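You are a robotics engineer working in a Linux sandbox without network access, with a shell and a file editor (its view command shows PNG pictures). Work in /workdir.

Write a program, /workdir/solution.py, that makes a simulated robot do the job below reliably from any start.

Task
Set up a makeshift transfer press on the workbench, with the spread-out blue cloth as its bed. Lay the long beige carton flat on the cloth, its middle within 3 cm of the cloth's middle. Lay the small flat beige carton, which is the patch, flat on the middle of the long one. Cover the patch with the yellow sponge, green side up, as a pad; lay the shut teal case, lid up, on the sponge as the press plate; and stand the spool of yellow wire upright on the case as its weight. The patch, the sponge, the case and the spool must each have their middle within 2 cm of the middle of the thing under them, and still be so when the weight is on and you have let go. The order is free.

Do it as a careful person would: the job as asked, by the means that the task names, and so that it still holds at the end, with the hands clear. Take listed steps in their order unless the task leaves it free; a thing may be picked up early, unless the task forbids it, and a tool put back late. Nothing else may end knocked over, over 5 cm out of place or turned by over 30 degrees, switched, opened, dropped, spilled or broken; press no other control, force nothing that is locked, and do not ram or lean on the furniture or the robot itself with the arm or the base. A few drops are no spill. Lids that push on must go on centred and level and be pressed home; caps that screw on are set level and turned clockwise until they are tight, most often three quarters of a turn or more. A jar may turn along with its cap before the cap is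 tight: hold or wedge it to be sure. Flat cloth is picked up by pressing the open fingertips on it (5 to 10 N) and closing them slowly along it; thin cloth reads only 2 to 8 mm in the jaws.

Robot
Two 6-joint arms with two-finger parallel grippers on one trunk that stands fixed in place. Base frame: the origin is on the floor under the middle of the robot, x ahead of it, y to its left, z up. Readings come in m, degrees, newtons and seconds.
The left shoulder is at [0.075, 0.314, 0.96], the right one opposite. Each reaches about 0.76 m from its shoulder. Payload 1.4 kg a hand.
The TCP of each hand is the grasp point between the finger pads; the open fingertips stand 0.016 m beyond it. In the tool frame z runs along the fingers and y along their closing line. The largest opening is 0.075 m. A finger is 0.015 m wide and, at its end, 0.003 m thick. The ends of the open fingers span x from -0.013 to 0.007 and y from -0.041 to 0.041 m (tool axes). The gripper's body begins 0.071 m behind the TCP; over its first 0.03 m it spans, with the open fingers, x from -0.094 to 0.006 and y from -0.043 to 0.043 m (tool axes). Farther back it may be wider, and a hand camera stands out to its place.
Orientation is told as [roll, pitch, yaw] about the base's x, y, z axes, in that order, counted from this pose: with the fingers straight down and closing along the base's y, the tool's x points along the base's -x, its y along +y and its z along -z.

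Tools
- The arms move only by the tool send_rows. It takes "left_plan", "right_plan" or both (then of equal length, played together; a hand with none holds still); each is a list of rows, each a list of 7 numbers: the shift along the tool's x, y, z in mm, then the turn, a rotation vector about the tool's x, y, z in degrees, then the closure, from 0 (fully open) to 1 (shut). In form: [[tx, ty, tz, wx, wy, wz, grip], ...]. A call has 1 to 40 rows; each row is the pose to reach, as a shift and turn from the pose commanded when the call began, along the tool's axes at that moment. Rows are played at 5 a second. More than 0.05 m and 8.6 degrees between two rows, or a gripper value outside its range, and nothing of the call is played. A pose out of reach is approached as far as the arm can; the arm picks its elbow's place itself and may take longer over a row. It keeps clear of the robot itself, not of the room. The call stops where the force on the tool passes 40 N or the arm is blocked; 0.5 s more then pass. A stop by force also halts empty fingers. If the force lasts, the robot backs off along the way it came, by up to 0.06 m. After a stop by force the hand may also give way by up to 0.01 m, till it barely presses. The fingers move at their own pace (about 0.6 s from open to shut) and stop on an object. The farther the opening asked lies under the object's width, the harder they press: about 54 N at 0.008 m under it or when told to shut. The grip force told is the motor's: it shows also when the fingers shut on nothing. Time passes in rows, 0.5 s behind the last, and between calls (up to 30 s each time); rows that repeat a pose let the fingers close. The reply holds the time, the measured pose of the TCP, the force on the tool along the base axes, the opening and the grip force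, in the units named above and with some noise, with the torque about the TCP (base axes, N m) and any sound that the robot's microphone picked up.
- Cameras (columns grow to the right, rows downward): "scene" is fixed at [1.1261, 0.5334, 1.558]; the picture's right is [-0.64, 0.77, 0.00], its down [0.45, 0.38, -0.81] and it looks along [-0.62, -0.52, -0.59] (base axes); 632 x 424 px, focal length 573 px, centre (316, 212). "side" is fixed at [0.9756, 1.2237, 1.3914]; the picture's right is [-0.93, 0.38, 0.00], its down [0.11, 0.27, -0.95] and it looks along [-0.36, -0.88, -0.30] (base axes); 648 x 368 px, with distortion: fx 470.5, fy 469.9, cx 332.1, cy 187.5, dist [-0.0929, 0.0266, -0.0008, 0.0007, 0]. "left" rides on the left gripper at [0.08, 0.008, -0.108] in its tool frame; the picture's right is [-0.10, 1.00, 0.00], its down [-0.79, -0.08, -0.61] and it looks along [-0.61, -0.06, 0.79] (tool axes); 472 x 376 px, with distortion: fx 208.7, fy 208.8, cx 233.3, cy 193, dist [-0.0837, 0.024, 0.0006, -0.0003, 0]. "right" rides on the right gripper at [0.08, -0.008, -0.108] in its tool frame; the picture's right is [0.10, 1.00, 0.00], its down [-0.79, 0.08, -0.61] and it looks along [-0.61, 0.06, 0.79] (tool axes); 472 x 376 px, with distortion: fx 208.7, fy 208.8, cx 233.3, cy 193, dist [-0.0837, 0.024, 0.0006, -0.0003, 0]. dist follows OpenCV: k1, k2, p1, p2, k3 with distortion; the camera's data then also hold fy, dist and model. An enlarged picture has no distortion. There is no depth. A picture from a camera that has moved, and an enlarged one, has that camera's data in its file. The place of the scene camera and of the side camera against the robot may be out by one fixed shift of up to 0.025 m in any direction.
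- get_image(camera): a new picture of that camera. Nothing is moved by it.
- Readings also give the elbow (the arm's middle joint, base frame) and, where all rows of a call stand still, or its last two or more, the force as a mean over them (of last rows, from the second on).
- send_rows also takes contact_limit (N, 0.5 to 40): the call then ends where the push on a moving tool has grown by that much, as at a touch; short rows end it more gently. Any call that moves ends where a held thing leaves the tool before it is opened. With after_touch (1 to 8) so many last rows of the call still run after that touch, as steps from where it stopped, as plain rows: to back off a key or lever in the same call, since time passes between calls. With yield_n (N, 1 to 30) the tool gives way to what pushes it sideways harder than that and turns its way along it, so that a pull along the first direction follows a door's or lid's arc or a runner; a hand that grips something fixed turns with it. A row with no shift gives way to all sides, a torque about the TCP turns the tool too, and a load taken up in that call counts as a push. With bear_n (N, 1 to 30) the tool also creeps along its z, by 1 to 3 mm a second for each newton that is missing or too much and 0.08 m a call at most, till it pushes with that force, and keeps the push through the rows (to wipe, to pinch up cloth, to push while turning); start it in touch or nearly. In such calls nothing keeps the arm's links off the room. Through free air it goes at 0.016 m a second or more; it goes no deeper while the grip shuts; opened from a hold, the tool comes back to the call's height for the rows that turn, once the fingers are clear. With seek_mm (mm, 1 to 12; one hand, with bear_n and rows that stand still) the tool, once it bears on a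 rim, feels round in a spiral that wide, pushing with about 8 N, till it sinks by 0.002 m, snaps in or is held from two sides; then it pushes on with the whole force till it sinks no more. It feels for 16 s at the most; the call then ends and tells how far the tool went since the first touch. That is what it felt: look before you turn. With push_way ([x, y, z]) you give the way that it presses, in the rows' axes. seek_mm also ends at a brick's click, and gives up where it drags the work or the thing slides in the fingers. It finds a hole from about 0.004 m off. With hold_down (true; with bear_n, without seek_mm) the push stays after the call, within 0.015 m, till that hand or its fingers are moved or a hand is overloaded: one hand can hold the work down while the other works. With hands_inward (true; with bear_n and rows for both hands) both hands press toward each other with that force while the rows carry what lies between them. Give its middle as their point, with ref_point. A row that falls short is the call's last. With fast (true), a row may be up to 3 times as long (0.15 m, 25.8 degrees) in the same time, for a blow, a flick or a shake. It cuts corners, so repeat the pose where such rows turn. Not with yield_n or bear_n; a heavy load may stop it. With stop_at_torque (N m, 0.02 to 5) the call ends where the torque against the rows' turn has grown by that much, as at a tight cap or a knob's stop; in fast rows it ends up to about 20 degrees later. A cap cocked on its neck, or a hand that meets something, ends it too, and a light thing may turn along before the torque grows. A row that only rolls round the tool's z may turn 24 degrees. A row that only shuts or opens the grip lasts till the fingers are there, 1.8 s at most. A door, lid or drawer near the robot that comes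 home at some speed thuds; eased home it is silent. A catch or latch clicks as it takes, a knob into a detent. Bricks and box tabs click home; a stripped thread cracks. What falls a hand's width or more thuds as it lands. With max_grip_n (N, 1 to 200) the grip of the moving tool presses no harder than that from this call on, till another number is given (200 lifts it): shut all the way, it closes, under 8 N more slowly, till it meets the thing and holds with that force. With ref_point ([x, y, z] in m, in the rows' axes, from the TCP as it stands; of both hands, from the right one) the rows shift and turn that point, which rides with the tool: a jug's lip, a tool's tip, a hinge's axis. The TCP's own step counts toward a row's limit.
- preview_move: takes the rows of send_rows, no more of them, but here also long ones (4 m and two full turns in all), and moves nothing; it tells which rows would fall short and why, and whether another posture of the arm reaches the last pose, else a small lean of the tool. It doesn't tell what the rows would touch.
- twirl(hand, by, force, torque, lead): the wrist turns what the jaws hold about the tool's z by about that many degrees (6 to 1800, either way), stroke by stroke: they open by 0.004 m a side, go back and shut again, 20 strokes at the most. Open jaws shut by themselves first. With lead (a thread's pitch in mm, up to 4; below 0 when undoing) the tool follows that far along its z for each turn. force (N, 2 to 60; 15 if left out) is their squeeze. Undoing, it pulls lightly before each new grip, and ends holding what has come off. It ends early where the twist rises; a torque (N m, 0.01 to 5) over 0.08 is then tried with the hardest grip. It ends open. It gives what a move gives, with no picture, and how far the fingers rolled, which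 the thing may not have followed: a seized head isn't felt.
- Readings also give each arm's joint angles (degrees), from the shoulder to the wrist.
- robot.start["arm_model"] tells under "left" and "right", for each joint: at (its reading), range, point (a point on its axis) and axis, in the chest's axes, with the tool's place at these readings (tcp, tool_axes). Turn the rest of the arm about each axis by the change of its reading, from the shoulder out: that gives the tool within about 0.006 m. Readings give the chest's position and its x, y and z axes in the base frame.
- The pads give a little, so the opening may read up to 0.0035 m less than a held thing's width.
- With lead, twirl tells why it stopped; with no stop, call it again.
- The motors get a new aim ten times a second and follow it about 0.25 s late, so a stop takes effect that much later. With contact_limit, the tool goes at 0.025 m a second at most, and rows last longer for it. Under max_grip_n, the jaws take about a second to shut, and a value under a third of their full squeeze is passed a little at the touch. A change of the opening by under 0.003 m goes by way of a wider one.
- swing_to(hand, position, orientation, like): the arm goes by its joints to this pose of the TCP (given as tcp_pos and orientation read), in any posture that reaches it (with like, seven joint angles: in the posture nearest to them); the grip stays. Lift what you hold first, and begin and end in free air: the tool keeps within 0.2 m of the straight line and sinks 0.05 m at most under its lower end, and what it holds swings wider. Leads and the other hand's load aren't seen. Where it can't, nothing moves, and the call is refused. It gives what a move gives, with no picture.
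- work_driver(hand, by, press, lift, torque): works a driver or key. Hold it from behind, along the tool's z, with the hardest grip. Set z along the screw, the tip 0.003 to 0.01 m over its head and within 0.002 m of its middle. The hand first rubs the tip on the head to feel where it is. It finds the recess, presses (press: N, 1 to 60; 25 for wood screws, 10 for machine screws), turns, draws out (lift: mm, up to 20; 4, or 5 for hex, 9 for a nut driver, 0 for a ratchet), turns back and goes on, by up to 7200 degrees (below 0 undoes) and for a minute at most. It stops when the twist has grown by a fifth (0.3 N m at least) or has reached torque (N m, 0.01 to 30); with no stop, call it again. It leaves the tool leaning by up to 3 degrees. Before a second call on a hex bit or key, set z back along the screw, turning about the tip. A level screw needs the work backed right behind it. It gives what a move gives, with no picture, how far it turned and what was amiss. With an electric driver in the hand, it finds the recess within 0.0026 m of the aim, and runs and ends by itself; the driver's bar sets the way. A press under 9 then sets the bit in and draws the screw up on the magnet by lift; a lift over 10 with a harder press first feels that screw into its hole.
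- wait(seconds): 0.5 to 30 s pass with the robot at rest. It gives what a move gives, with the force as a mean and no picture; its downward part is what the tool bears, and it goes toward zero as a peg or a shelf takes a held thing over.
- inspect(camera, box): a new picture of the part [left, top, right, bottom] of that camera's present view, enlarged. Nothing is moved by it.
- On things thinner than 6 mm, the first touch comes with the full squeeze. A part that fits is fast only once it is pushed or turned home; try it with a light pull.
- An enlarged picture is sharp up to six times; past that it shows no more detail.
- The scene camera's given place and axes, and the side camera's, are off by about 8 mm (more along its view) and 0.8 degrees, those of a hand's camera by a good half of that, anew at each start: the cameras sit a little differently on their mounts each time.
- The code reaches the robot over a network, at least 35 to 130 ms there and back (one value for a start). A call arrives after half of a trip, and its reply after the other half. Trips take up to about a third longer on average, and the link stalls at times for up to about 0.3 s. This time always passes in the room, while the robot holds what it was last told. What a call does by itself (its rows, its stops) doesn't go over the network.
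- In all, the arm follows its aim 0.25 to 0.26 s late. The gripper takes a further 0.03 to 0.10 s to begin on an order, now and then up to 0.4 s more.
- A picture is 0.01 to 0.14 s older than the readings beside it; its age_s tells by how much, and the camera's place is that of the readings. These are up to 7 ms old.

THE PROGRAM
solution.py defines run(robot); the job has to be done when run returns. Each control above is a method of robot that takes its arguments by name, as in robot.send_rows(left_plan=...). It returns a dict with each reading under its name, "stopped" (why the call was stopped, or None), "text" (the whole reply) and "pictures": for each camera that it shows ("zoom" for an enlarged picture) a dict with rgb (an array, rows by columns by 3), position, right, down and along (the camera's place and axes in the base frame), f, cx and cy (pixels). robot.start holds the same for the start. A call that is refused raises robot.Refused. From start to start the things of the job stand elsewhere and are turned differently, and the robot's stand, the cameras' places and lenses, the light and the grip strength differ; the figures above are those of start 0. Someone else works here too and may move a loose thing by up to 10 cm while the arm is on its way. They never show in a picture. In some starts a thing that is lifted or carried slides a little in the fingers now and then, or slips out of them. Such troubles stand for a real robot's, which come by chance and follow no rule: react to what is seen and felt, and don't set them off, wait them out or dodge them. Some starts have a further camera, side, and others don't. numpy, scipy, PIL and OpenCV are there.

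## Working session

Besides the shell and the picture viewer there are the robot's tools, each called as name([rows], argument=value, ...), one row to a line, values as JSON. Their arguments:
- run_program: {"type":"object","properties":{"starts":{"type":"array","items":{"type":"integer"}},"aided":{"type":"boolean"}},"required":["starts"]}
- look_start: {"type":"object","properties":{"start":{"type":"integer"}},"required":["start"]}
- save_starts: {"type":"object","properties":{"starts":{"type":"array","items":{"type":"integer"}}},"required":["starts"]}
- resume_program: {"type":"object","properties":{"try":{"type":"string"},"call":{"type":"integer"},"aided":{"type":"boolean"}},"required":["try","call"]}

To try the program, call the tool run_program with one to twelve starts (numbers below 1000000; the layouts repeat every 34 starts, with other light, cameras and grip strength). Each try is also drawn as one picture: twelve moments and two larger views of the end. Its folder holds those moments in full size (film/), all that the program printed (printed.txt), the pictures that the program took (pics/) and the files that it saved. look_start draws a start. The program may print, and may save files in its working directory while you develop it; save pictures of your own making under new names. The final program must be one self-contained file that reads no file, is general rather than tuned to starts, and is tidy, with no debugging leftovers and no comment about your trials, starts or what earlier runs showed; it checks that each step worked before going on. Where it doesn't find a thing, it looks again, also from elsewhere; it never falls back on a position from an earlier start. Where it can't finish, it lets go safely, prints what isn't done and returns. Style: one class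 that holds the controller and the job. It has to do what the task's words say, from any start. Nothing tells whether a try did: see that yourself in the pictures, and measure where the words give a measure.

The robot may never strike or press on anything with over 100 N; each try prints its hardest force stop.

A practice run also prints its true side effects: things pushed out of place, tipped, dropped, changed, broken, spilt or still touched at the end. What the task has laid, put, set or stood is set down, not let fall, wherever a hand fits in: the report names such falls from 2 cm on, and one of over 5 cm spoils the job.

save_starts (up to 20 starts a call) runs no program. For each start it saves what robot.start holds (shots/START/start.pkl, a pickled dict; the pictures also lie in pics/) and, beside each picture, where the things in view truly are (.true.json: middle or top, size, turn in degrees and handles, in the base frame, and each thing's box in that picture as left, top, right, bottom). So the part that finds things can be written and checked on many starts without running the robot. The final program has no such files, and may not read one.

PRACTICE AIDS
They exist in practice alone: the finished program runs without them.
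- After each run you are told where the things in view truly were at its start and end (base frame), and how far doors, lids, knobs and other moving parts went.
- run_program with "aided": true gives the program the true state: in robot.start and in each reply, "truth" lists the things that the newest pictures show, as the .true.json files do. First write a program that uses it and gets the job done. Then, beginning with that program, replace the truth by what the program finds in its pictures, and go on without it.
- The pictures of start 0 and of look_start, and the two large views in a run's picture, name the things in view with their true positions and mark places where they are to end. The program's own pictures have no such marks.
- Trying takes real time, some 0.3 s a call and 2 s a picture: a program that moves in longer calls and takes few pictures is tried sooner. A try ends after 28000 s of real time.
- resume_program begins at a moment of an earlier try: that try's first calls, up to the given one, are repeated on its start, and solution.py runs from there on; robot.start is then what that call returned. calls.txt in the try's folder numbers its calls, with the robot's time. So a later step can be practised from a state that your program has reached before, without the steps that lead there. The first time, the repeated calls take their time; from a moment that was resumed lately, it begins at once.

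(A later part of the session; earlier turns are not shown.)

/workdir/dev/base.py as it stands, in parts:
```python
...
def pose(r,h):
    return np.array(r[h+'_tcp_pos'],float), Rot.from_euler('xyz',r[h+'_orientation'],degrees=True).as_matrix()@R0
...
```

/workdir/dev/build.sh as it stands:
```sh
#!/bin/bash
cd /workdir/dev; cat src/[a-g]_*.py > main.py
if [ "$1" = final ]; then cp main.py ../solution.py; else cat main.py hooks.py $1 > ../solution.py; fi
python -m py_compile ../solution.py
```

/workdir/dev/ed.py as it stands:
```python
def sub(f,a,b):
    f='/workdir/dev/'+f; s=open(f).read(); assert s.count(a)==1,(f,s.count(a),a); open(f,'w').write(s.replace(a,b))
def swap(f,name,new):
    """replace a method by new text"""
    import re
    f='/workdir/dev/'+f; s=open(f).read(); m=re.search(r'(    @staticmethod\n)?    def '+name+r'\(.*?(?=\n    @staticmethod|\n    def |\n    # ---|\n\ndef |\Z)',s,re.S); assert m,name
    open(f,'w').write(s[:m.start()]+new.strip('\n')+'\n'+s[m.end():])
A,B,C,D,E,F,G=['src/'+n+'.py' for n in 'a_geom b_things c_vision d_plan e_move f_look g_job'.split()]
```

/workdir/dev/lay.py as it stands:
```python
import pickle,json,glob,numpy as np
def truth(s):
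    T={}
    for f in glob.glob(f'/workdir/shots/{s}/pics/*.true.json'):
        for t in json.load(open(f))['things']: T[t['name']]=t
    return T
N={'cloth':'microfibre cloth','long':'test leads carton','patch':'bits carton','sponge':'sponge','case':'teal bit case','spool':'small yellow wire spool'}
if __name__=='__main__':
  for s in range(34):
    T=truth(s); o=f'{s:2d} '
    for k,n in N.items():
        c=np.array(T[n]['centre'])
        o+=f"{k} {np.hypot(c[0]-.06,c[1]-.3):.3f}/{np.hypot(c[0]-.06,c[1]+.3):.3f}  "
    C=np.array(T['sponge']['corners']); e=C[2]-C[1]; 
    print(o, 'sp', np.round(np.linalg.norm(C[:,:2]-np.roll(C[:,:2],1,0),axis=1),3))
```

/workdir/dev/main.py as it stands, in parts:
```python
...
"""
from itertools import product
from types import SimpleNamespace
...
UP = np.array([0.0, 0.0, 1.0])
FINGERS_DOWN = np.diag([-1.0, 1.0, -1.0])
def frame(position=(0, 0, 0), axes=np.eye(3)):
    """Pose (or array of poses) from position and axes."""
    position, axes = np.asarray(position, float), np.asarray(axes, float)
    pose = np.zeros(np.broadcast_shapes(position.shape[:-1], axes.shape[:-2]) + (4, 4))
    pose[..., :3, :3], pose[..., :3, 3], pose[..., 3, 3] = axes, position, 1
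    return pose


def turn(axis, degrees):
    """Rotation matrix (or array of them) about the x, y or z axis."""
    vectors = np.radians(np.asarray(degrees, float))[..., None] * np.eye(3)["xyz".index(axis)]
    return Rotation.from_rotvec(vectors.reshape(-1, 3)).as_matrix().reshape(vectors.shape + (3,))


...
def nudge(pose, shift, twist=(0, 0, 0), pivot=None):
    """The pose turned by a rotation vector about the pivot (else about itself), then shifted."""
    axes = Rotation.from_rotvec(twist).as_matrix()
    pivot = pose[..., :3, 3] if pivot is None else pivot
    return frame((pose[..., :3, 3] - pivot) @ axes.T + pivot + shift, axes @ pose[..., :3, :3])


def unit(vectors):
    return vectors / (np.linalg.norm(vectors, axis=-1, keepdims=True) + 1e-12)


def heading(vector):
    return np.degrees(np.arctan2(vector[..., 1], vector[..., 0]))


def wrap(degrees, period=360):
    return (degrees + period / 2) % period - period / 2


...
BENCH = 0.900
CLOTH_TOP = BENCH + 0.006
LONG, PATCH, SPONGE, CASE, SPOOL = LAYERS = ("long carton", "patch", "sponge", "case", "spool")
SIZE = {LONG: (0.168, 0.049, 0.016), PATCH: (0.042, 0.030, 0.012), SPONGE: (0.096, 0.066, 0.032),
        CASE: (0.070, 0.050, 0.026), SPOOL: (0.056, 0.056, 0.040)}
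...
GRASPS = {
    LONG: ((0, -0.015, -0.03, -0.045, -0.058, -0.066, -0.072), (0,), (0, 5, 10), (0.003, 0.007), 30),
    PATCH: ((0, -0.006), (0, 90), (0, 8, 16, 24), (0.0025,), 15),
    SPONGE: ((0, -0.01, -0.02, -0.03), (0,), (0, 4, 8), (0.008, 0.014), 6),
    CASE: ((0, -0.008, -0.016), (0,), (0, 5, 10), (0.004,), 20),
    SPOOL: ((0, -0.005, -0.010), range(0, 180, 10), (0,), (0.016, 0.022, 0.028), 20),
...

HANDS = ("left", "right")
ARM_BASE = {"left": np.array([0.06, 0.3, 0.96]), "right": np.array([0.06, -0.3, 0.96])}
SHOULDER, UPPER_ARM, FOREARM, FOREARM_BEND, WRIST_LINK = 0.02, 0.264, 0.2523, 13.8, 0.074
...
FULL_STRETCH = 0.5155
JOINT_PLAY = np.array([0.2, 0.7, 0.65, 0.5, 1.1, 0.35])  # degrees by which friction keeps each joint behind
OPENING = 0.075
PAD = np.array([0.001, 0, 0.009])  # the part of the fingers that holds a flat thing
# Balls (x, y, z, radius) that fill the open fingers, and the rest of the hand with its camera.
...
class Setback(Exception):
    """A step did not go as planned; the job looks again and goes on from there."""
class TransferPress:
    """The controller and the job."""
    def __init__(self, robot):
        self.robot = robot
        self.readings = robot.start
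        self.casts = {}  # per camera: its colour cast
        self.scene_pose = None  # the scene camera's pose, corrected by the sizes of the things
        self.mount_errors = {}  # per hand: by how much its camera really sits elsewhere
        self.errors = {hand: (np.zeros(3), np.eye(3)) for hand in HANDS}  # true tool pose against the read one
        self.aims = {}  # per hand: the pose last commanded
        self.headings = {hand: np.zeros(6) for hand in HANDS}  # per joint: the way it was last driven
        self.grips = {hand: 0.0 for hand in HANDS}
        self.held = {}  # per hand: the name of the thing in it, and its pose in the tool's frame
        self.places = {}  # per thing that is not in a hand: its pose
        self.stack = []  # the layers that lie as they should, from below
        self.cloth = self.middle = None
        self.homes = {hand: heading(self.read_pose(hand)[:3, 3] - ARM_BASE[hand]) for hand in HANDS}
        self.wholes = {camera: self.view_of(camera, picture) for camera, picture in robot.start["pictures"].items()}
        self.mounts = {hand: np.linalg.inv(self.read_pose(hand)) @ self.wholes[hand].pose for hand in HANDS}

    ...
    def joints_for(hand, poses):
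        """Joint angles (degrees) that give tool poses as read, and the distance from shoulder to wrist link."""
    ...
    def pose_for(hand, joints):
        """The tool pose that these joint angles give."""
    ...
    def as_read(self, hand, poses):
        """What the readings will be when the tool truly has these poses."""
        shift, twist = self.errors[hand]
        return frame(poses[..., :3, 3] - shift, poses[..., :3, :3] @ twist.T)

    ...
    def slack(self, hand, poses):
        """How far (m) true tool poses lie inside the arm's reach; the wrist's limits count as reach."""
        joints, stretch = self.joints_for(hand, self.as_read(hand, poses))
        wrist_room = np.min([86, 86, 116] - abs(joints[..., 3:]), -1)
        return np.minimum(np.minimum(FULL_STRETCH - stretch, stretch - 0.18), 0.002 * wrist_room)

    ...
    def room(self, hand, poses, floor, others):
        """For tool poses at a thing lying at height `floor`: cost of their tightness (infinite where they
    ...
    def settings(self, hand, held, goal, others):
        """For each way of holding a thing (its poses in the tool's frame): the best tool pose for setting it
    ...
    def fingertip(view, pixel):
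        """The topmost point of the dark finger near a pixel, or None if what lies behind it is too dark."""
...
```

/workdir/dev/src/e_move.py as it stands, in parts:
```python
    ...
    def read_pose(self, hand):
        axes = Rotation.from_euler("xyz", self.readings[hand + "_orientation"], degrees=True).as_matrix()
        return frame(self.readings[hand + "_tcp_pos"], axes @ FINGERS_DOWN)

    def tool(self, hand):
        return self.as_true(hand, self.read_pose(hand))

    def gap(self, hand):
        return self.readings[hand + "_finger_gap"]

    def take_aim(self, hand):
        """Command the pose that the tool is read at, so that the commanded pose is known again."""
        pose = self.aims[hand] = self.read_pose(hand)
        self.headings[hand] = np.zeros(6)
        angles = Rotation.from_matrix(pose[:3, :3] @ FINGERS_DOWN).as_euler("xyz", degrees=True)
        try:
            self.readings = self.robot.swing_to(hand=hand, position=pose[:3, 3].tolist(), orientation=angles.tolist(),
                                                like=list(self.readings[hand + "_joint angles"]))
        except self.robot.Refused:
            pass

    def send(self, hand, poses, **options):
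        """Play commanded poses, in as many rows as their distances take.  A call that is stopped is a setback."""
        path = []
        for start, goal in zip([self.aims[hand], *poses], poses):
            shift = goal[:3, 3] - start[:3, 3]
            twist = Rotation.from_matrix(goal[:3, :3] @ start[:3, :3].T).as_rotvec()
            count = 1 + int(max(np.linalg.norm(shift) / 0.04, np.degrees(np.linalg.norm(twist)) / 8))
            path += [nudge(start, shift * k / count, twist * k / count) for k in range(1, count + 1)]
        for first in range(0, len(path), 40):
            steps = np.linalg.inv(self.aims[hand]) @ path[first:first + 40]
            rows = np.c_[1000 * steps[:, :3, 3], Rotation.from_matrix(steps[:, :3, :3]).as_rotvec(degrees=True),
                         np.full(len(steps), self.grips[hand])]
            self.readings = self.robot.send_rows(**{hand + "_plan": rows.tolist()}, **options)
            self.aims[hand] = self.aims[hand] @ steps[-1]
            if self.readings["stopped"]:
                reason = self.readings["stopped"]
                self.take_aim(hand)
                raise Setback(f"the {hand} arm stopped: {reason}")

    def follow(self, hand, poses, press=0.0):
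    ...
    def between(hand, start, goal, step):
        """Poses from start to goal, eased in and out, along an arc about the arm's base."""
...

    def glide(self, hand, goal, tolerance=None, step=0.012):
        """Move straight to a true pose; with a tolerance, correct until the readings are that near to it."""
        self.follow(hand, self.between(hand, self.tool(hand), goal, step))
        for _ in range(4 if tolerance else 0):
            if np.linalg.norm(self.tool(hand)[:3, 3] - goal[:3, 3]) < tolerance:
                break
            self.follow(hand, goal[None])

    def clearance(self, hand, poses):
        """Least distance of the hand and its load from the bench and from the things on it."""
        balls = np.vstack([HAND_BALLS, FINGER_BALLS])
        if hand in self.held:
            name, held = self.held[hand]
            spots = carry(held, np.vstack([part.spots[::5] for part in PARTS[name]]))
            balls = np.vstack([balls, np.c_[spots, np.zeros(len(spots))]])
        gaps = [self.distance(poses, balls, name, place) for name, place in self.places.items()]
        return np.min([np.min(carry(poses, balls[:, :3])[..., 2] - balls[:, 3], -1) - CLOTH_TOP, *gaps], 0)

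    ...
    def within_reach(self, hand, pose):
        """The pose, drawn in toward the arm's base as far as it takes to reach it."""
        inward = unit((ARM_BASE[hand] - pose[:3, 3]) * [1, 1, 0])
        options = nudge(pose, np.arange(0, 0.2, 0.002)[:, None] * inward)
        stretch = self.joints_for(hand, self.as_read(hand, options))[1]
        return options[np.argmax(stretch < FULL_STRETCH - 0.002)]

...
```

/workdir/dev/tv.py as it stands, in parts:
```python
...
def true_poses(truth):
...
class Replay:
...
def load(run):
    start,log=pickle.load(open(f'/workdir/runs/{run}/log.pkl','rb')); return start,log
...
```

```bash
cd /workdir/dev; cat > t7.py <<'E'
from tv import *
np.set_printoptions(precision=2,suppress=True,linewidth=200,formatter={'float':lambda x:f'{x:6.2f}'})
P=TransferPress
D=[pickle.load(open(f'../runs/{r}/mov.pkl','rb')) for r in ('014_start14','014_start25','014_start5')]
for k in range(6):
    res=[]
    for L in np.arange(0,1.2,0.05):
      for sg in (0.02,0.05,0.1,0.2,0.3,0.5,0.8):
        r=[]
        for out in D:
            h={'left':0,'right':0}
            for hand,jj,c0,q0,path,qs,ja,F in out:
                dq=qs[-1][k]-q0[k]; s=np.sign(dq)
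                h1=s+(h[hand]-s)*np.exp(-abs(dq)/sg)
                if jj>0: r.append((path[-1][k]-qs[-1][k])-(c0[k]-q0[k])-L*(h1-h[hand]))
                h[hand]=h1
        res.append((np.sqrt(np.mean(np.square(r))),L,sg))
    res.sort(); print(k,np.array(res[:3]).ravel(),'none',[round(x[0],2) for x in res if x[1]==0][0])
E
python t7.py
```

```text
0 [  0.10   0.20   0.20   0.10   0.25   0.30   0.10   0.20   0.30] none 0.17
1 [  0.41   0.20   0.05   0.41   0.15   0.02   0.41   0.15   0.05] none 0.45
2 [  0.45   0.35   0.05   0.45   0.35   0.02   0.45   0.30   0.02] none 0.65
3 [  0.41   0.40   0.50   0.41   0.35   0.30   0.41   0.45   0.80] none 0.53
4 [  0.17   0.35   0.30   0.17   0.25   0.20   0.17   0.30   0.30] none 0.21
5 [  0.16   0.25   0.30   0.16   0.30   0.30   0.16   0.20   0.20] none 0.2
```

```bash
cd /workdir/dev; cat tp.py; cat t5.py; cat redo.py; cat > t8.py <<'E'
from tv import *
import json
for s in range(34):
    tr=json.load(open(glob.glob(f'../shots/{s}/pics/*scene.true.json')[0])) if glob.glob(f'../shots/{s}/pics/*scene.true.json') else json.load(open(glob.glob(f'../shots/{s}/*scene.true.json')[0]))
    tr=tr if isinstance(tr,list) else tr['things']
    B=true_poses(tr); cl=[t for t in tr if t['name']=='microfibre cloth'][0]['centre']
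    o=f'{s:2d} cloth '+'/'.join(f'{np.hypot(*(np.array(cl[:2])-ARM_BASE[h][:2])):.2f}' for h in HANDS)
    for n in LAYERS:
        d={h:np.hypot(*(B[n][:2,3]-ARM_BASE[h][:2])) for h in HANDS}; h=min(d,key=d.get)
        o+=f' | {n[:5]} {h[0]} {d[h]:.3f}'
        if n!=SPOOL: o+=f' {wrap(heading(B[n][:3,0])-heading(B[n][:3,3]-ARM_BASE[h]),180):4.0f}'
    print(o)
E
python t8.py
```

```text
import pickle,sys,glob,time,numpy as np
np.set_printoptions(precision=2,suppress=True,linewidth=200)
from lay import truth
src=''.join(open(f'/workdir/dev/src/{n}.py').read() for n in('a_geom','b_things'))+'class P:\n    def __init__(s): s.errors={h:(np.zeros(3),np.zeros(3)) for h in HANDS}\n'+open('/workdir/dev/src/d_plan.py').read()
exec(src)
from tv import true_poses
p=P()
q=np.array([20,30,80,40,25,-33.]); print(p.joints_for('left',p.pose_for('left',q)))
for s in range(34):
    T=truth(s); B=true_poses(T.values()); mid=np.array(T['microfibre cloth']['centre']); o=f'{s:2d} '; z=CLOTH_TOP; t=time.time()
    for n in LAYERS:
        goal=np.array([mid[0],mid[1],z]); b=p.plan(n,goal,B)
        if b is None: o+=f'{n[:4]} {"NONE":30s}'
        else:
            L=np.linalg.inv(B[n])@b.pose; tilt=np.degrees(np.arccos(-b.pose[2,2])); off=np.linalg.norm((L@[*PAD,1])[:2])
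            o+=f'{n[:4]} '+f'{b.hand[0]} t{tilt:.0f} o{off*1000:.0f} c{b.cost:.1f} s{p.slack(b.hand,b.pose)*1000:.0f}{"" if b.direct else " HO"} {"".join(x[0].upper() for x in b.blockers)}'.ljust(30)
        B[n]=frame(goal,turn('z',heading(goal-ARM_BASE[b.hand if b else 'right']))); z+=SIZE[n][2]
    print(o,f'{time.time()-t:.1f}')
# candidate scores in the scene pictures
from tv import *
from lay import truth
for s in map(int,sys.argv[1:]) if sys.argv[1:] else range(40):
    st=pickle.load(open(f'/workdir/shots/{s}/start.pkl','rb')); p=TransferPress(Replay(st)); v=p.wholes['scene']; p.find_cloth(v); B=true_poses(truth(s).values()); o=f'{s:2d} '; t=time.time()
    for n in LAYERS:
        good=bad=0
        for T in p.likely_places(v,n):
            sc,T=max([p.confirm(v,n,g,[]) for g in (T,p.best_match(v,n,T,.012,0,[])[1])],key=lambda x:x[0])
            if np.linalg.norm((T-B[n])[:2,3])<.065: good=max(good,sc)
            else: bad=max(bad,sc)
        o+=f'{n[:4]} {good:.2f}/{bad:.2f}{"!" if good<max(bad+.1,.4) else " "} '
    print(o,f'{time.time()-t:.1f}s')
# redo.py run [calls...] : replay the logged looks with the present code (chained errors)
from tv import *
np.set_printoptions(precision=1)
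start,log=load(sys.argv[1]); ims=[]; want=[a for a in sys.argv[2:] if a.isdigit()]; err={}
for kind,n,b,args,pic,truth,a in log:
    if kind!='look': continue
    p=revive(start,b,pic); h=args[0]
    if 'chain' in sys.argv and h in err: p.errors[h]=err[h]
    if 'zero' in sys.argv: p.errors[h]=np.zeros(3),np.eye(3)
    if want and str(n) not in want and 'chain' not in sys.argv: continue
    F={}; f=p.fit
    def fit(*x,**k): r=f(*x,**k); F.update({m[:4]:round(float(s),2) for m,s in r[1].items()}); return r
    p.fit=fit; r=p.look(*args); err[h]=p.errors[h]
    print(n,h[0],r,p.errors[h][0]*1000,Rotation.from_matrix(p.errors[h][1]).as_rotvec(degrees=True),F,'| was',a['errors'][h][0]*1000, ('held',p.held[h][1][:3,3]*1000) if h in p.held else '')
    if str(n) in want:
        v=p.hand_view(h,np.zeros((1,3)),0); poses={k:p.places[k] for k in args[1] if k in p.places}
        if h in p.held: poses[p.held[h][0]]=p.tool(h)@p.held[h][1]
        im=draw(p,v,poses,p.screens(LAYERS,h),z=1); cv2.putText(im,str(n),(4,16),0,.5,(255,255,0)); ims.append(im)
if ims: sheet(ims,min(3,len(ims)))
 0 cloth 0.55/0.56 | long  l 0.487   39 | patch l 0.325  -28 | spong r 0.737   36 | case l 0.321   79 | spool r 0.627
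 1 cloth 0.55/0.47 | long  l 0.720   19 | patch l 0.521   38 | spong r 0.434   14 | case l 0.411   21 | spool r 0.670
 2 cloth 0.63/0.43 | long  l 0.681   23 | patch l 0.561  -43 | spong r 0.397   30 | case l 0.472   31 | spool r 0.657
 3 cloth 0.55/0.47 | long  l 0.660   15 | patch l 0.496   18 | spong r 0.364   11 | case l 0.391   22 | spool r 0.646
 4 cloth 0.59/0.52 | long  l 0.549   43 | patch l 0.396  -64 | spong r 0.616   46 | case l 0.367   83 | spool r 0.764
 5 cloth 0.63/0.56 | long  l 0.778    8 | patch l 0.612   17 | spong r 0.501    5 | case l 0.532   16 | spool r 0.691
 6 cloth 0.55/0.47 | long  l 0.662   12 | patch l 0.668   27 | spong r 0.514    9 | case l 0.454   19 | spool r 0.646
 7 cloth 0.59/0.52 | long  l 0.617   10 | patch l 0.452   75 | spong r 0.524   10 | case l 0.395   22 | spool r 0.589
 8 cloth 0.55/0.47 | long  l 0.626   13 | patch l 0.480   -5 | spong r 0.394   13 | case l 0.387   22 | spool r 0.515
 9 cloth 0.79/0.42 | long  r 0.715  -12 | patch r 0.500   47 | spong r 0.580   40 | case r 0.417  -22 | spool r 0.727
10 cloth 0.63/0.56 | long  l 0.774    9 | patch l 0.632   -2 | spong r 0.455    3 | case l 0.536   16 | spool r 0.764
11 cloth 0.55/0.47 | long  l 0.630   15 | patch l 0.505  -26 | spong r 0.354    2 | case l 0.419   20 | spool r 0.692
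12 cloth 0.55/0.47 | long  l 0.632   15 | patch l 0.502  -87 | spong r 0.325    9 | case l 0.405   21 | spool r 0.630
13 cloth 0.63/0.56 | long  l 0.642    9 | patch l 0.537   69 | spong r 0.450    2 | case l 0.448   19 | spool r 0.648
14 cloth 0.55/0.47 | long  l 0.721   11 | patch l 0.490   67 | spong r 0.321   -1 | case l 0.383   22 | spool r 0.619
15 cloth 0.59/0.52 | long  l 0.754    8 | patch l 0.522   25 | spong r 0.394   12 | case l 0.460   18 | spool r 0.594
16 cloth 0.55/0.47 | long  l 0.606   15 | patch l 0.462   80 | spong r 0.447   14 | case l 0.360   24 | spool r 0.407
17 cloth 0.63/0.56 | long  l 0.654   10 | patch l 0.514  -30 | spong r 0.556    7 | case l 0.442   19 | spool r 0.683
18 cloth 0.63/0.50 | long  l 0.775   12 | patch l 0.575  -31 | spong r 0.537   15 | case l 0.468   25 | spool r 0.664
19 cloth 0.55/0.47 | long  l 0.627   15 | patch l 0.363  -61 | spong r 0.390    8 | case l 0.302   29 | spool r 0.541
20 cloth 0.63/0.56 | long  l 0.691   14 | patch l 0.674   14 | spong r 0.427    1 | case l 0.484   17 | spool r 0.684
21 cloth 0.55/0.56 | long  l 0.543   35 | patch l 0.380  -86 | spong r 0.624   43 | case l 0.324   76 | spool r 0.747
22 cloth 0.63/0.50 | long  l 0.778   19 | patch l 0.586   79 | spong r 0.602   15 | case l 0.505   23 | spool r 0.659
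23 cloth 0.59/0.52 | long  l 0.669   14 | patch l 0.515   74 | spong r 0.456    6 | case l 0.442   19 | spool r 0.576
24 cloth 0.55/0.47 | long  l 0.655   12 | patch l 0.533    8 | spong r 0.547    8 | case l 0.418   20 | spool r 0.664
25 cloth 0.55/0.47 | long  l 0.610   12 | patch l 0.449  -84 | spong r 0.405    7 | case l 0.369   23 | spool r 0.576
26 cloth 0.63/0.43 | long  l 0.732   21 | patch l 0.627  -66 | spong r 0.326   24 | case l 0.461   32 | spool r 0.635
27 cloth 0.59/0.52 | long  l 0.668   13 | patch l 0.504  -70 | spong r 0.414   12 | case l 0.432   20 | spool r 0.594
28 cloth 0.59/0.52 | long  l 0.661   13 | patch l 0.529   80 | spong r 0.512   -1 | case l 0.460   18 | spool r 0.728
29 cloth 0.66/0.54 | long  l 0.775   13 | patch l 0.631  -24 | spong r 0.450   13 | case l 0.459   25 | spool r 0.571
30 cloth 0.59/0.52 | long  l 0.539   37 | patch l 0.397  -43 | spong r 0.614   39 | case l 0.371   79 | spool r 0.775
31 cloth 0.55/0.47 | long  l 0.690   12 | patch l 0.471   25 | spong r 0.449    8 | case l 0.384   22 | spool r 0.666
32 cloth 0.55/0.47 | long  l 0.622   13 | patch l 0.492   29 | spong r 0.303    7 | case l 0.360   24 | spool r 0.635
33 cloth 0.55/0.47 | long  l 0.692   14 | patch l 0.532  -19 | spong r 0.556    9 | case l 0.450   19 | spool r 0.692
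```

```bash
cd /workdir/dev; cp -r src src_old1; sed -i 's/self\.stack/self.pile/g' src/*.py; sed -i 's/p\.stack/p.pile/g' hooks.py
cat > /tmp/p1.py <<'E'
import sys; sys.path.insert(0,'/workdir/dev')
from ed import *
sub(B,'''JOINT_PLAY = np.array([0.2, 0.7, 0.65, 0.5, 1.1, 0.35])  # degrees by which friction keeps each joint behind
OPENING = 0.075
''','''JOINT_PLAY = np.array([0.2, 0.5, 0.45, 0.4, 0.3, 0.25])  # degrees by which friction keeps each joint behind
JOINT_STIFFNESS = np.array([80, 80, 80, 10, 10, 10])  # N m per radian
''')
sub(B,'''        self.headings = {hand: np.zeros(6) for hand in HANDS}  # per joint: the way it was last driven
''','''        self.anchored = set()  # the hands whose error is known from a look
        self.drags = {hand: np.zeros(6) for hand in HANDS}  # per joint: the way its friction is wound up (-1 to 1)
''')
sub(B,'''        self.pile = []  # the layers that lie as they should, from below
''','''        self.pile = []  # the layers that lie on one another, from below
        self.misses = Counter()  # per thing: how often in a row a hand did not find it at its place
        self.placings = Counter()  # per thing: how often it has been put on the pile
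''')
sub(A,'from itertools','from collections import Counter\nfrom itertools')
sub(B,'''    LONG: ((0, -0.015, -0.03, -0.045, -0.058, -0.066, -0.072), (0,), (0, 5, 10), (0.003, 0.007), 30),''',
'''    LONG: ((0, -0.015, -0.03, -0.04, -0.05), (0,), (0, 5, 10), (0.003, 0.007), 30),''')
sub(B,'''
HANDS = (''','''# A thing that is too far away to be lifted is drawn nearer: pinched at its near end, or under a fingertip.
LIFT, PINCH, PRESS = WAYS = ("lift", "pinch", "press")
STROKE = {PINCH: 0.07, PRESS: 0.05}

HANDS = (''')
sub(E,'self.headings[hand] = np.zeros(6)','self.drags[hand] = np.zeros(6)')
swap(E,'follow','''
    def follow(self, hand, poses, presses=0.0):
        """Lead the tool through true poses.  Each joint is commanded ahead by what friction and load hold
        it back, and by what it takes to press down with so many newtons at each pose."""
        have = self.joints_for(hand, self.read_pose(hand))[0]
        limit = 2.5 * JOINT_PLAY + 1.2
        lead = np.clip(self.joints_for(hand, self.aims[hand])[0] - have, -limit, limit)
        wants, commands = self.joints_for(hand, self.as_read(hand, poses))[0], []
        for want, press in zip(wants, np.broadcast_to(presses, len(poses))):
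            change = (np.sign(want - have) - self.drags[hand]) * (1 - np.exp(-abs(want - have) / 0.25))
            self.drags[hand] += change
            lead, have = lead + JOINT_PLAY * change, want
            joints = want + lead
            if press:
                heights = np.array([self.pose_for(hand, want + step)[2, 3] for step in np.eye(6)])
                levers = (heights - self.pose_for(hand, want)[2, 3]) / np.radians(1)
                joints -= np.degrees(press * levers / JOINT_STIFFNESS)
            joints = np.clip(joints, [-140, -85, FOREARM_BEND + 5, -87, -87, -117], [165, 115, 170, 87, 87, 117])
            commands.append(self.pose_for(hand, joints))
        self.send(hand, np.array(commands))
''')
swap(E,'glide','''
    def glide(self, hand, goal, tolerance=None, step=0.012):
        """Move straight to a true pose; with a tolerance, correct until the readings are that near to it."""
        self.follow(hand, self.between(hand, self.tool(hand), goal, step))
        for _ in range(3 if tolerance else 0):
            if np.linalg.norm(self.tool(hand)[:3, 3] - goal[:3, 3]) < tolerance:
                break
            self.follow(hand, self.between(hand, self.tool(hand), goal, 0.003))

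    def settle(self, hand):
        """Wait until the arm has stopped swaying."""
        for _ in range(4):
            before = self.tool(hand)[:3, 3]
            self.readings = self.robot.wait(seconds=0.7)
            if np.linalg.norm(self.tool(hand)[:3, 3] - before) < 0.0008:
                break
''')
sub(E,'''                raise Setback(f"the {hand} arm stopped: {reason}")
''','''                raise Setback(reason)
            if hand in self.held and self.gap(hand) < 0.008:
                raise Setback(f"the {self.held[hand][0]} slipped out of the fingers")
''')
swap(D,'grasps','''
    @staticmethod
    def grasps(name, place, way):
        """Ways to take hold of a thing: the tool's poses in the thing's frame, and what speaks against each."""
        spots, sides, skews, heights, _ = GRASPS[name]
        length, width, top = SIZE[name]
        tilts = (0, 10, 20, 26, 32, 38, 42, 46, 49, 52, 55, 57, 59, 61, 63)
        if way == PINCH:
            spots = (-0.008, -0.012, -0.015) if name == SPOOL else np.array([0.02, 0.013, 0.008, 0.004]) - length / 2
            sides, heights, tilts = sides if name == SPOOL else (0,), (top - 0.010, top - 0.0075), np.arange(44, 68)
        skews = sorted({sign * skew for skew in skews for sign in (-1, 1)})
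        spot, side, end, skew, height, tilt = np.array(list(product(spots, sides, (0, 180), skews, heights, tilts))).T
        axes = turn("z", side + end + skew) @ turn("y", -tilt) @ FINGERS_DOWN
        position = turn("z", side + end)[:, :, 0] * spot[:, None] - axes @ PAD
        on_cloth = 0.0015 * (place[2, 3] > BENCH + 0.003)
        position[:, 2] = height + on_cloth + 0.016 * np.cos(np.radians(tilt)) + 0.007 * np.sin(np.radians(tilt))
        cost = (((tilt - 34) / 25) ** 2 + (skew / max(skews[-1], 1)) ** 2 + 150 * (height - heights[0])
                + 2 * ((spot - spots[0]) / (spots[-1] - spots[0])) ** 2 + 0.2 * (side * (name == PATCH) > 0))
        return frame(position, axes), cost

    @staticmethod
    def fingertip_holds(name):
        """Ways to lay the side of the shut fingers on a thing's top, which reaches farthest: the tool's poses
        in the thing's frame, and what speaks against each."""
        length, width, top = SIZE[name]
        end, short, side, tilt, roll = np.array(list(product(
            sorted({width - length, length - width}), np.linspace(0.003, width / 2 - 0.007, 4), range(0, 360, 4),
            range(62, 84, 3), (-75, -62, 62, 75)))).T
        axes = turn("z", side) @ turn("y", -tilt) @ FINGERS_DOWN @ turn("z", roll)
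        tips = np.array(list(product((-0.002, 0.006), (-0.003, 0.003), [0.016]))) @ np.swapaxes(axes, 1, 2)
        lowest = tips[np.arange(len(tips)), tips[..., 2].argmin(1)]
        position = end[:, None] / 2 * [1, 0, 0] - turn("z", side)[:, :, 0] * short[:, None] + top * UP - lowest
        return frame(position, axes), 150 * short + (tilt - 62) / 15
''')
swap(D,'plan','''
    def plan(self, name, goal, hands=HANDS, ways=WAYS, near=None):
        """The best way to get hold of a thing: the hand, its pose and the things that are in its way.  A thing
        is taken so that it can be set down at the goal, if there is one, and with the tool turned little from
        the pose `near`.  None if no hand reaches it."""
        place, best = self.places[name], None
        others = {other: pose for other, pose in self.places.items() if other != name}
        for way in ways:
            local, base_cost = self.fingertip_holds(name) if way == PRESS else self.grasps(name, place, way)
            for hand in hands:
                reached = np.flatnonzero(self.slack(hand, place @ local) > 0)
                poses = place @ local[reached]
                cost, blocked = self.room(hand, poses, place[2, 3], others)
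                for share in (0.5, 1) if way in STROKE else ():
                    drawn = nudge(poses, share * STROKE[way] * self.inward(hand, place))
                    for other, hit in self.room(hand, drawn, place[2, 3], others)[1].items():
                        blocked[other] |= hit
                cost += base_cost[reached] + np.sum((self.joints_for(hand, poses)[0][:, 4:] / 60) ** 2, 1)
                cost += sum((12 if other in self.pile else 4) * hit for other, hit in blocked.items())
                if near is not None:
                    cost += 4 * np.sum((poses - near)[:, :3, :3] ** 2, (1, 2))
                short = [k for k in np.argsort(cost)[:200] if np.isfinite(cost[k])]
                if short and way == LIFT and goal is not None:
                    onward = self.settings(hand, np.linalg.inv(local[reached[short]]), goal, others)[1]
                    cost[short] += np.minimum(onward, 7)
                k = min(short, key=cost.__getitem__, default=None)
                if short and (best is None or cost[k] < best.cost):
                    best = SimpleNamespace(hand=hand, way=way, pose=poses[k], cost=cost[k], blockers=[
                        other for other in blocked if blocked[other][k] and other not in self.pile])
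            if best:
                return best
        return None

    @staticmethod
    def inward(hand, pose):
        """The level direction from a pose to the arm's base."""
        return unit((ARM_BASE[hand] - pose[:3, 3]) * [1, 1, 0])
''')
sub(E,'''        inward = unit((ARM_BASE[hand] - pose[:3, 3]) * [1, 1, 0])
        options = nudge(pose, np.arange(0, 0.2, 0.002)[:, None] * inward)''','''        options = nudge(pose, np.arange(0, 0.2, 0.002)[:, None] * self.inward(hand, pose))''')
E
python /tmp/p1.py && ./build.sh
cat > tp.py <<'E'
from tv import *
from lay import truth
for s in map(int,sys.argv[1:]) if sys.argv[1:] else range(34):
    st=pickle.load(open(f'/workdir/shots/{s}/start.pkl','rb')); p=TransferPress(Replay(st))
    T=truth(s); B=p.places=true_poses(T.values()); mid=np.array(T['microfibre cloth']['centre']); o=f'{s:2d} '; z=CLOTH_TOP; t=time.time()
    for n in LAYERS:
        goal=np.array([mid[0],mid[1],z]); o+=f'|{n[:4]} '
        for k in range(3):
            b=p.plan(n,goal)
            if b is None: o+='NONE '; break
            L=np.linalg.inv(B[n])@b.pose; tilt=np.degrees(np.arccos(-b.pose[2,2])); off=np.linalg.norm((L@[*PAD,1])[:2])
            on=p.settings(b.hand,np.linalg.inv(L)[None],goal,{k:v for k,v in B.items() if k!=n})[1][0]
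            o+=f'{"" if b.way==LIFT else b.way.upper()+" "}{b.hand[0]} t{tilt:.0f} o{off*1000:.0f} s{p.slack(b.hand,b.pose)*1000:.0f}{"" if on<99 or b.way!=LIFT else " HO"} {"".join("["+x[:4]+"]" for x in b.blockers)} '
            if b.way==LIFT: break
            B[n]=nudge(B[n],STROKE[b.way]*p.inward(b.hand,B[n]))
        B[n]=frame(goal,turn('z',heading(goal-ARM_BASE[b.hand if b else 'right']))); z+=SIZE[n][2]; p.pile.append(n)
    print(o,f'{time.time()-t:.1f}')
E
python tp.py
```

```text
 0 |long l t32 o0 s76  |patc l t32 o0 s108  |spon PRESS r t62 o23 s23  r t55 o20 s2 [spoo] |case r t38 o0 s110  |spoo r t46 o0 s26   0.2
 1 |long l t52 o50 s4  |patc l t32 o0 s54  |spon r t32 o0 s109  |case l t38 o0 s128  |spoo r t55 o0 s22   0.1
 2 |long l t52 o15 s1  |patc r t42 o0 s29  |spon r t32 o0 s103  |case r t32 o0 s28  |spoo r t52 o0 s22   0.1
 3 |long l t49 o15 s20  |patc l t32 o0 s85  |spon r t32 o0 s115  |case l t38 o0 s128  |spoo r t49 o0 s20   0.1
 4 |long l t38 o0 s34  |patc l t42 o0 s122  |spon r t49 o10 s13  |case r t32 o0 s106  |spoo PRESS r t74 o9 s12  r t61 o5 s5   0.1
 5 |long PINCH l t56 o80 s0  l t49 o50 s13  |patc l t46 o0 s38  |spon r t38 o0 s109  |case l t49 o0 s125  |spoo r t57 o0 s10   0.1
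 6 |long l t49 o0 s9  |patc l t52 o0 s7  |spon r t32 o0 s71  |case l t38 o0 s125  |spoo r t49 o0 s20   0.1
 7 |long l t42 o0 s20  |patc l t38 o0 s131  |spon r t32 o0 s61  |case l t46 o0 s108  |spoo r t38 o0 s26   0.1
 8 |long l t42 o15 s24  |patc l t32 o0 s104  |spon r t32 o0 s113  |case l t38 o0 s128  |spoo r t32 o0 s67   0.1
 9 |long r t49 o50 s3  |patc r t32 o0 s65  |spon r t42 o0 s21  |case r t32 o0 s109  |spoo r t63 o10 s4   0.1
10 |long PINCH l t56 o76 s1  l t49 o40 s7  |patc l t46 o0 s26  |spon r t38 o0 s128  |case l t49 o0 s121  |spoo PRESS r t74 o9 s13  r t59 o5 s0   0.1
11 |long l t42 o15 s19  |patc l t32 o0 s78  |spon r t32 o0 s116  |case l t38 o0 s127  |spoo r t57 o0 s9   0.1
12 |long l t42 o15 s17  |patc l t32 o0 s85  |spon r t32 o0 s107  |case l t38 o0 s128  |spoo r t46 o0 s23   0.1
13 |long l t46 o0 s15  |patc l t46 o0 s104  |spon r t38 o0 s129  |case l t49 o0 s136  |spoo r t49 o0 s18   0.1
14 |long l t52 o50 s11  |patc l t32 o0 s88  |spon r t32 o0 s103  |case l t38 o0 s128  |spoo r t46 o0 s33   0.1
15 |long PINCH l t54 o71 s7 [patc] l t46 o40 s13  |patc l t42 o0 s104  |spon r t32 o0 s113  |case l t46 o0 s139  |spoo r t38 o0 s21   0.1
16 |long l t42 o0 s28  |patc l t32 o0 s108  |spon r t32 o0 s107  |case l t38 o0 s115  |spoo r t32 o0 s111   0.1
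17 |long l t46 o15 s18  |patc l t46 o0 s131  |spon r t38 o0 s59  |case l t49 o0 s133  |spoo r t55 o0 s10   0.1
18 |long PINCH l t56 o80 s2  l t49 o50 s13  |patc l t46 o0 s67  |spon r t32 o0 s47  |case l t49 o0 s126  |spoo r t52 o0 s16   0.1
19 |long l t46 o0 s26  |patc l t32 o0 s113  |spon r t32 o0 s115  |case l t38 o0 s77  |spoo r t32 o0 s44   0.1
20 |long l t49 o50 s22 [case] |patc l t52 o0 s11  |spon r t38 o0 s132  |case l t49 o0 s139  |spoo r t55 o0 s8   0.1
21 |long l t32 o0 s30  |patc l t32 o0 s118  |spon r t49 o10 s11  |case r t38 o0 s98  |spoo PRESS r t71 o9 s21  r t57 o5 s9   0.1
22 |long PRESS l t62 o65 s20  l t52 o50 s1 [case] |patc l t46 o0 s66  |spon r t42 o0 s30  |case l t49 o0 s130  |spoo r t52 o0 s20   0.2
23 |long l t46 o15 s2  |patc l t38 o0 s99  |spon r t32 o0 s108  |case l t46 o0 s138  |spoo r t38 o0 s38   0.1
24 |long l t46 o30 s27  |patc l t32 o0 s56  |spon r t32 o0 s41  |case l t38 o0 s127  |spoo r t52 o0 s16   0.1
25 |long l t42 o0 s26  |patc l t32 o0 s111  |spon r t32 o0 s114  |case l t38 o0 s121  |spoo r t38 o0 s38   0.1
26 |long l t55 o50 s2  |patc r t49 o0 s9  |spon r t32 o0 s109  |case r t32 o0 s36  |spoo r t49 o0 s31   0.1
27 |long l t46 o30 s15  |patc l t42 o0 s118  |spon r t32 o0 s112  |case l t46 o0 s137  |spoo r t38 o0 s21   0.1
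28 |long l t42 o40 s14  |patc l t38 o0 s86  |spon r t32 o0 s73  |case l t46 o0 s139  |spoo r t63 o10 s2   0.1
29 |long PINCH l t56 o80 s2 [patc] l t49 o50 s11  |patc l t52 o0 s44  |spon r t32 o0 s107  |case r t42 o0 s24  |spoo r t38 o0 s43   0.1
30 |long l t38 o0 s52  |patc r t38 o0 s47  |spon r t49 o0 s24  |case r t32 o0 s88  |spoo PRESS r t77 o10 s13  r t63 o5 s0   0.1
31 |long l t49 o30 s9  |patc l t32 o0 s104  |spon r t32 o0 s108  |case l t38 o0 s128  |spoo r t52 o0 s14   0.1
32 |long l t42 o15 s28  |patc l t32 o0 s88  |spon r t32 o0 s91  |case l t38 o0 s115  |spoo r t49 o0 s30   0.1
33 |long l t49 o30 s5  |patc l t32 o0 s52  |spon r t32 o0 s32  |case l t38 o0 s125  |spoo r t57 o0 s9   0.1
```

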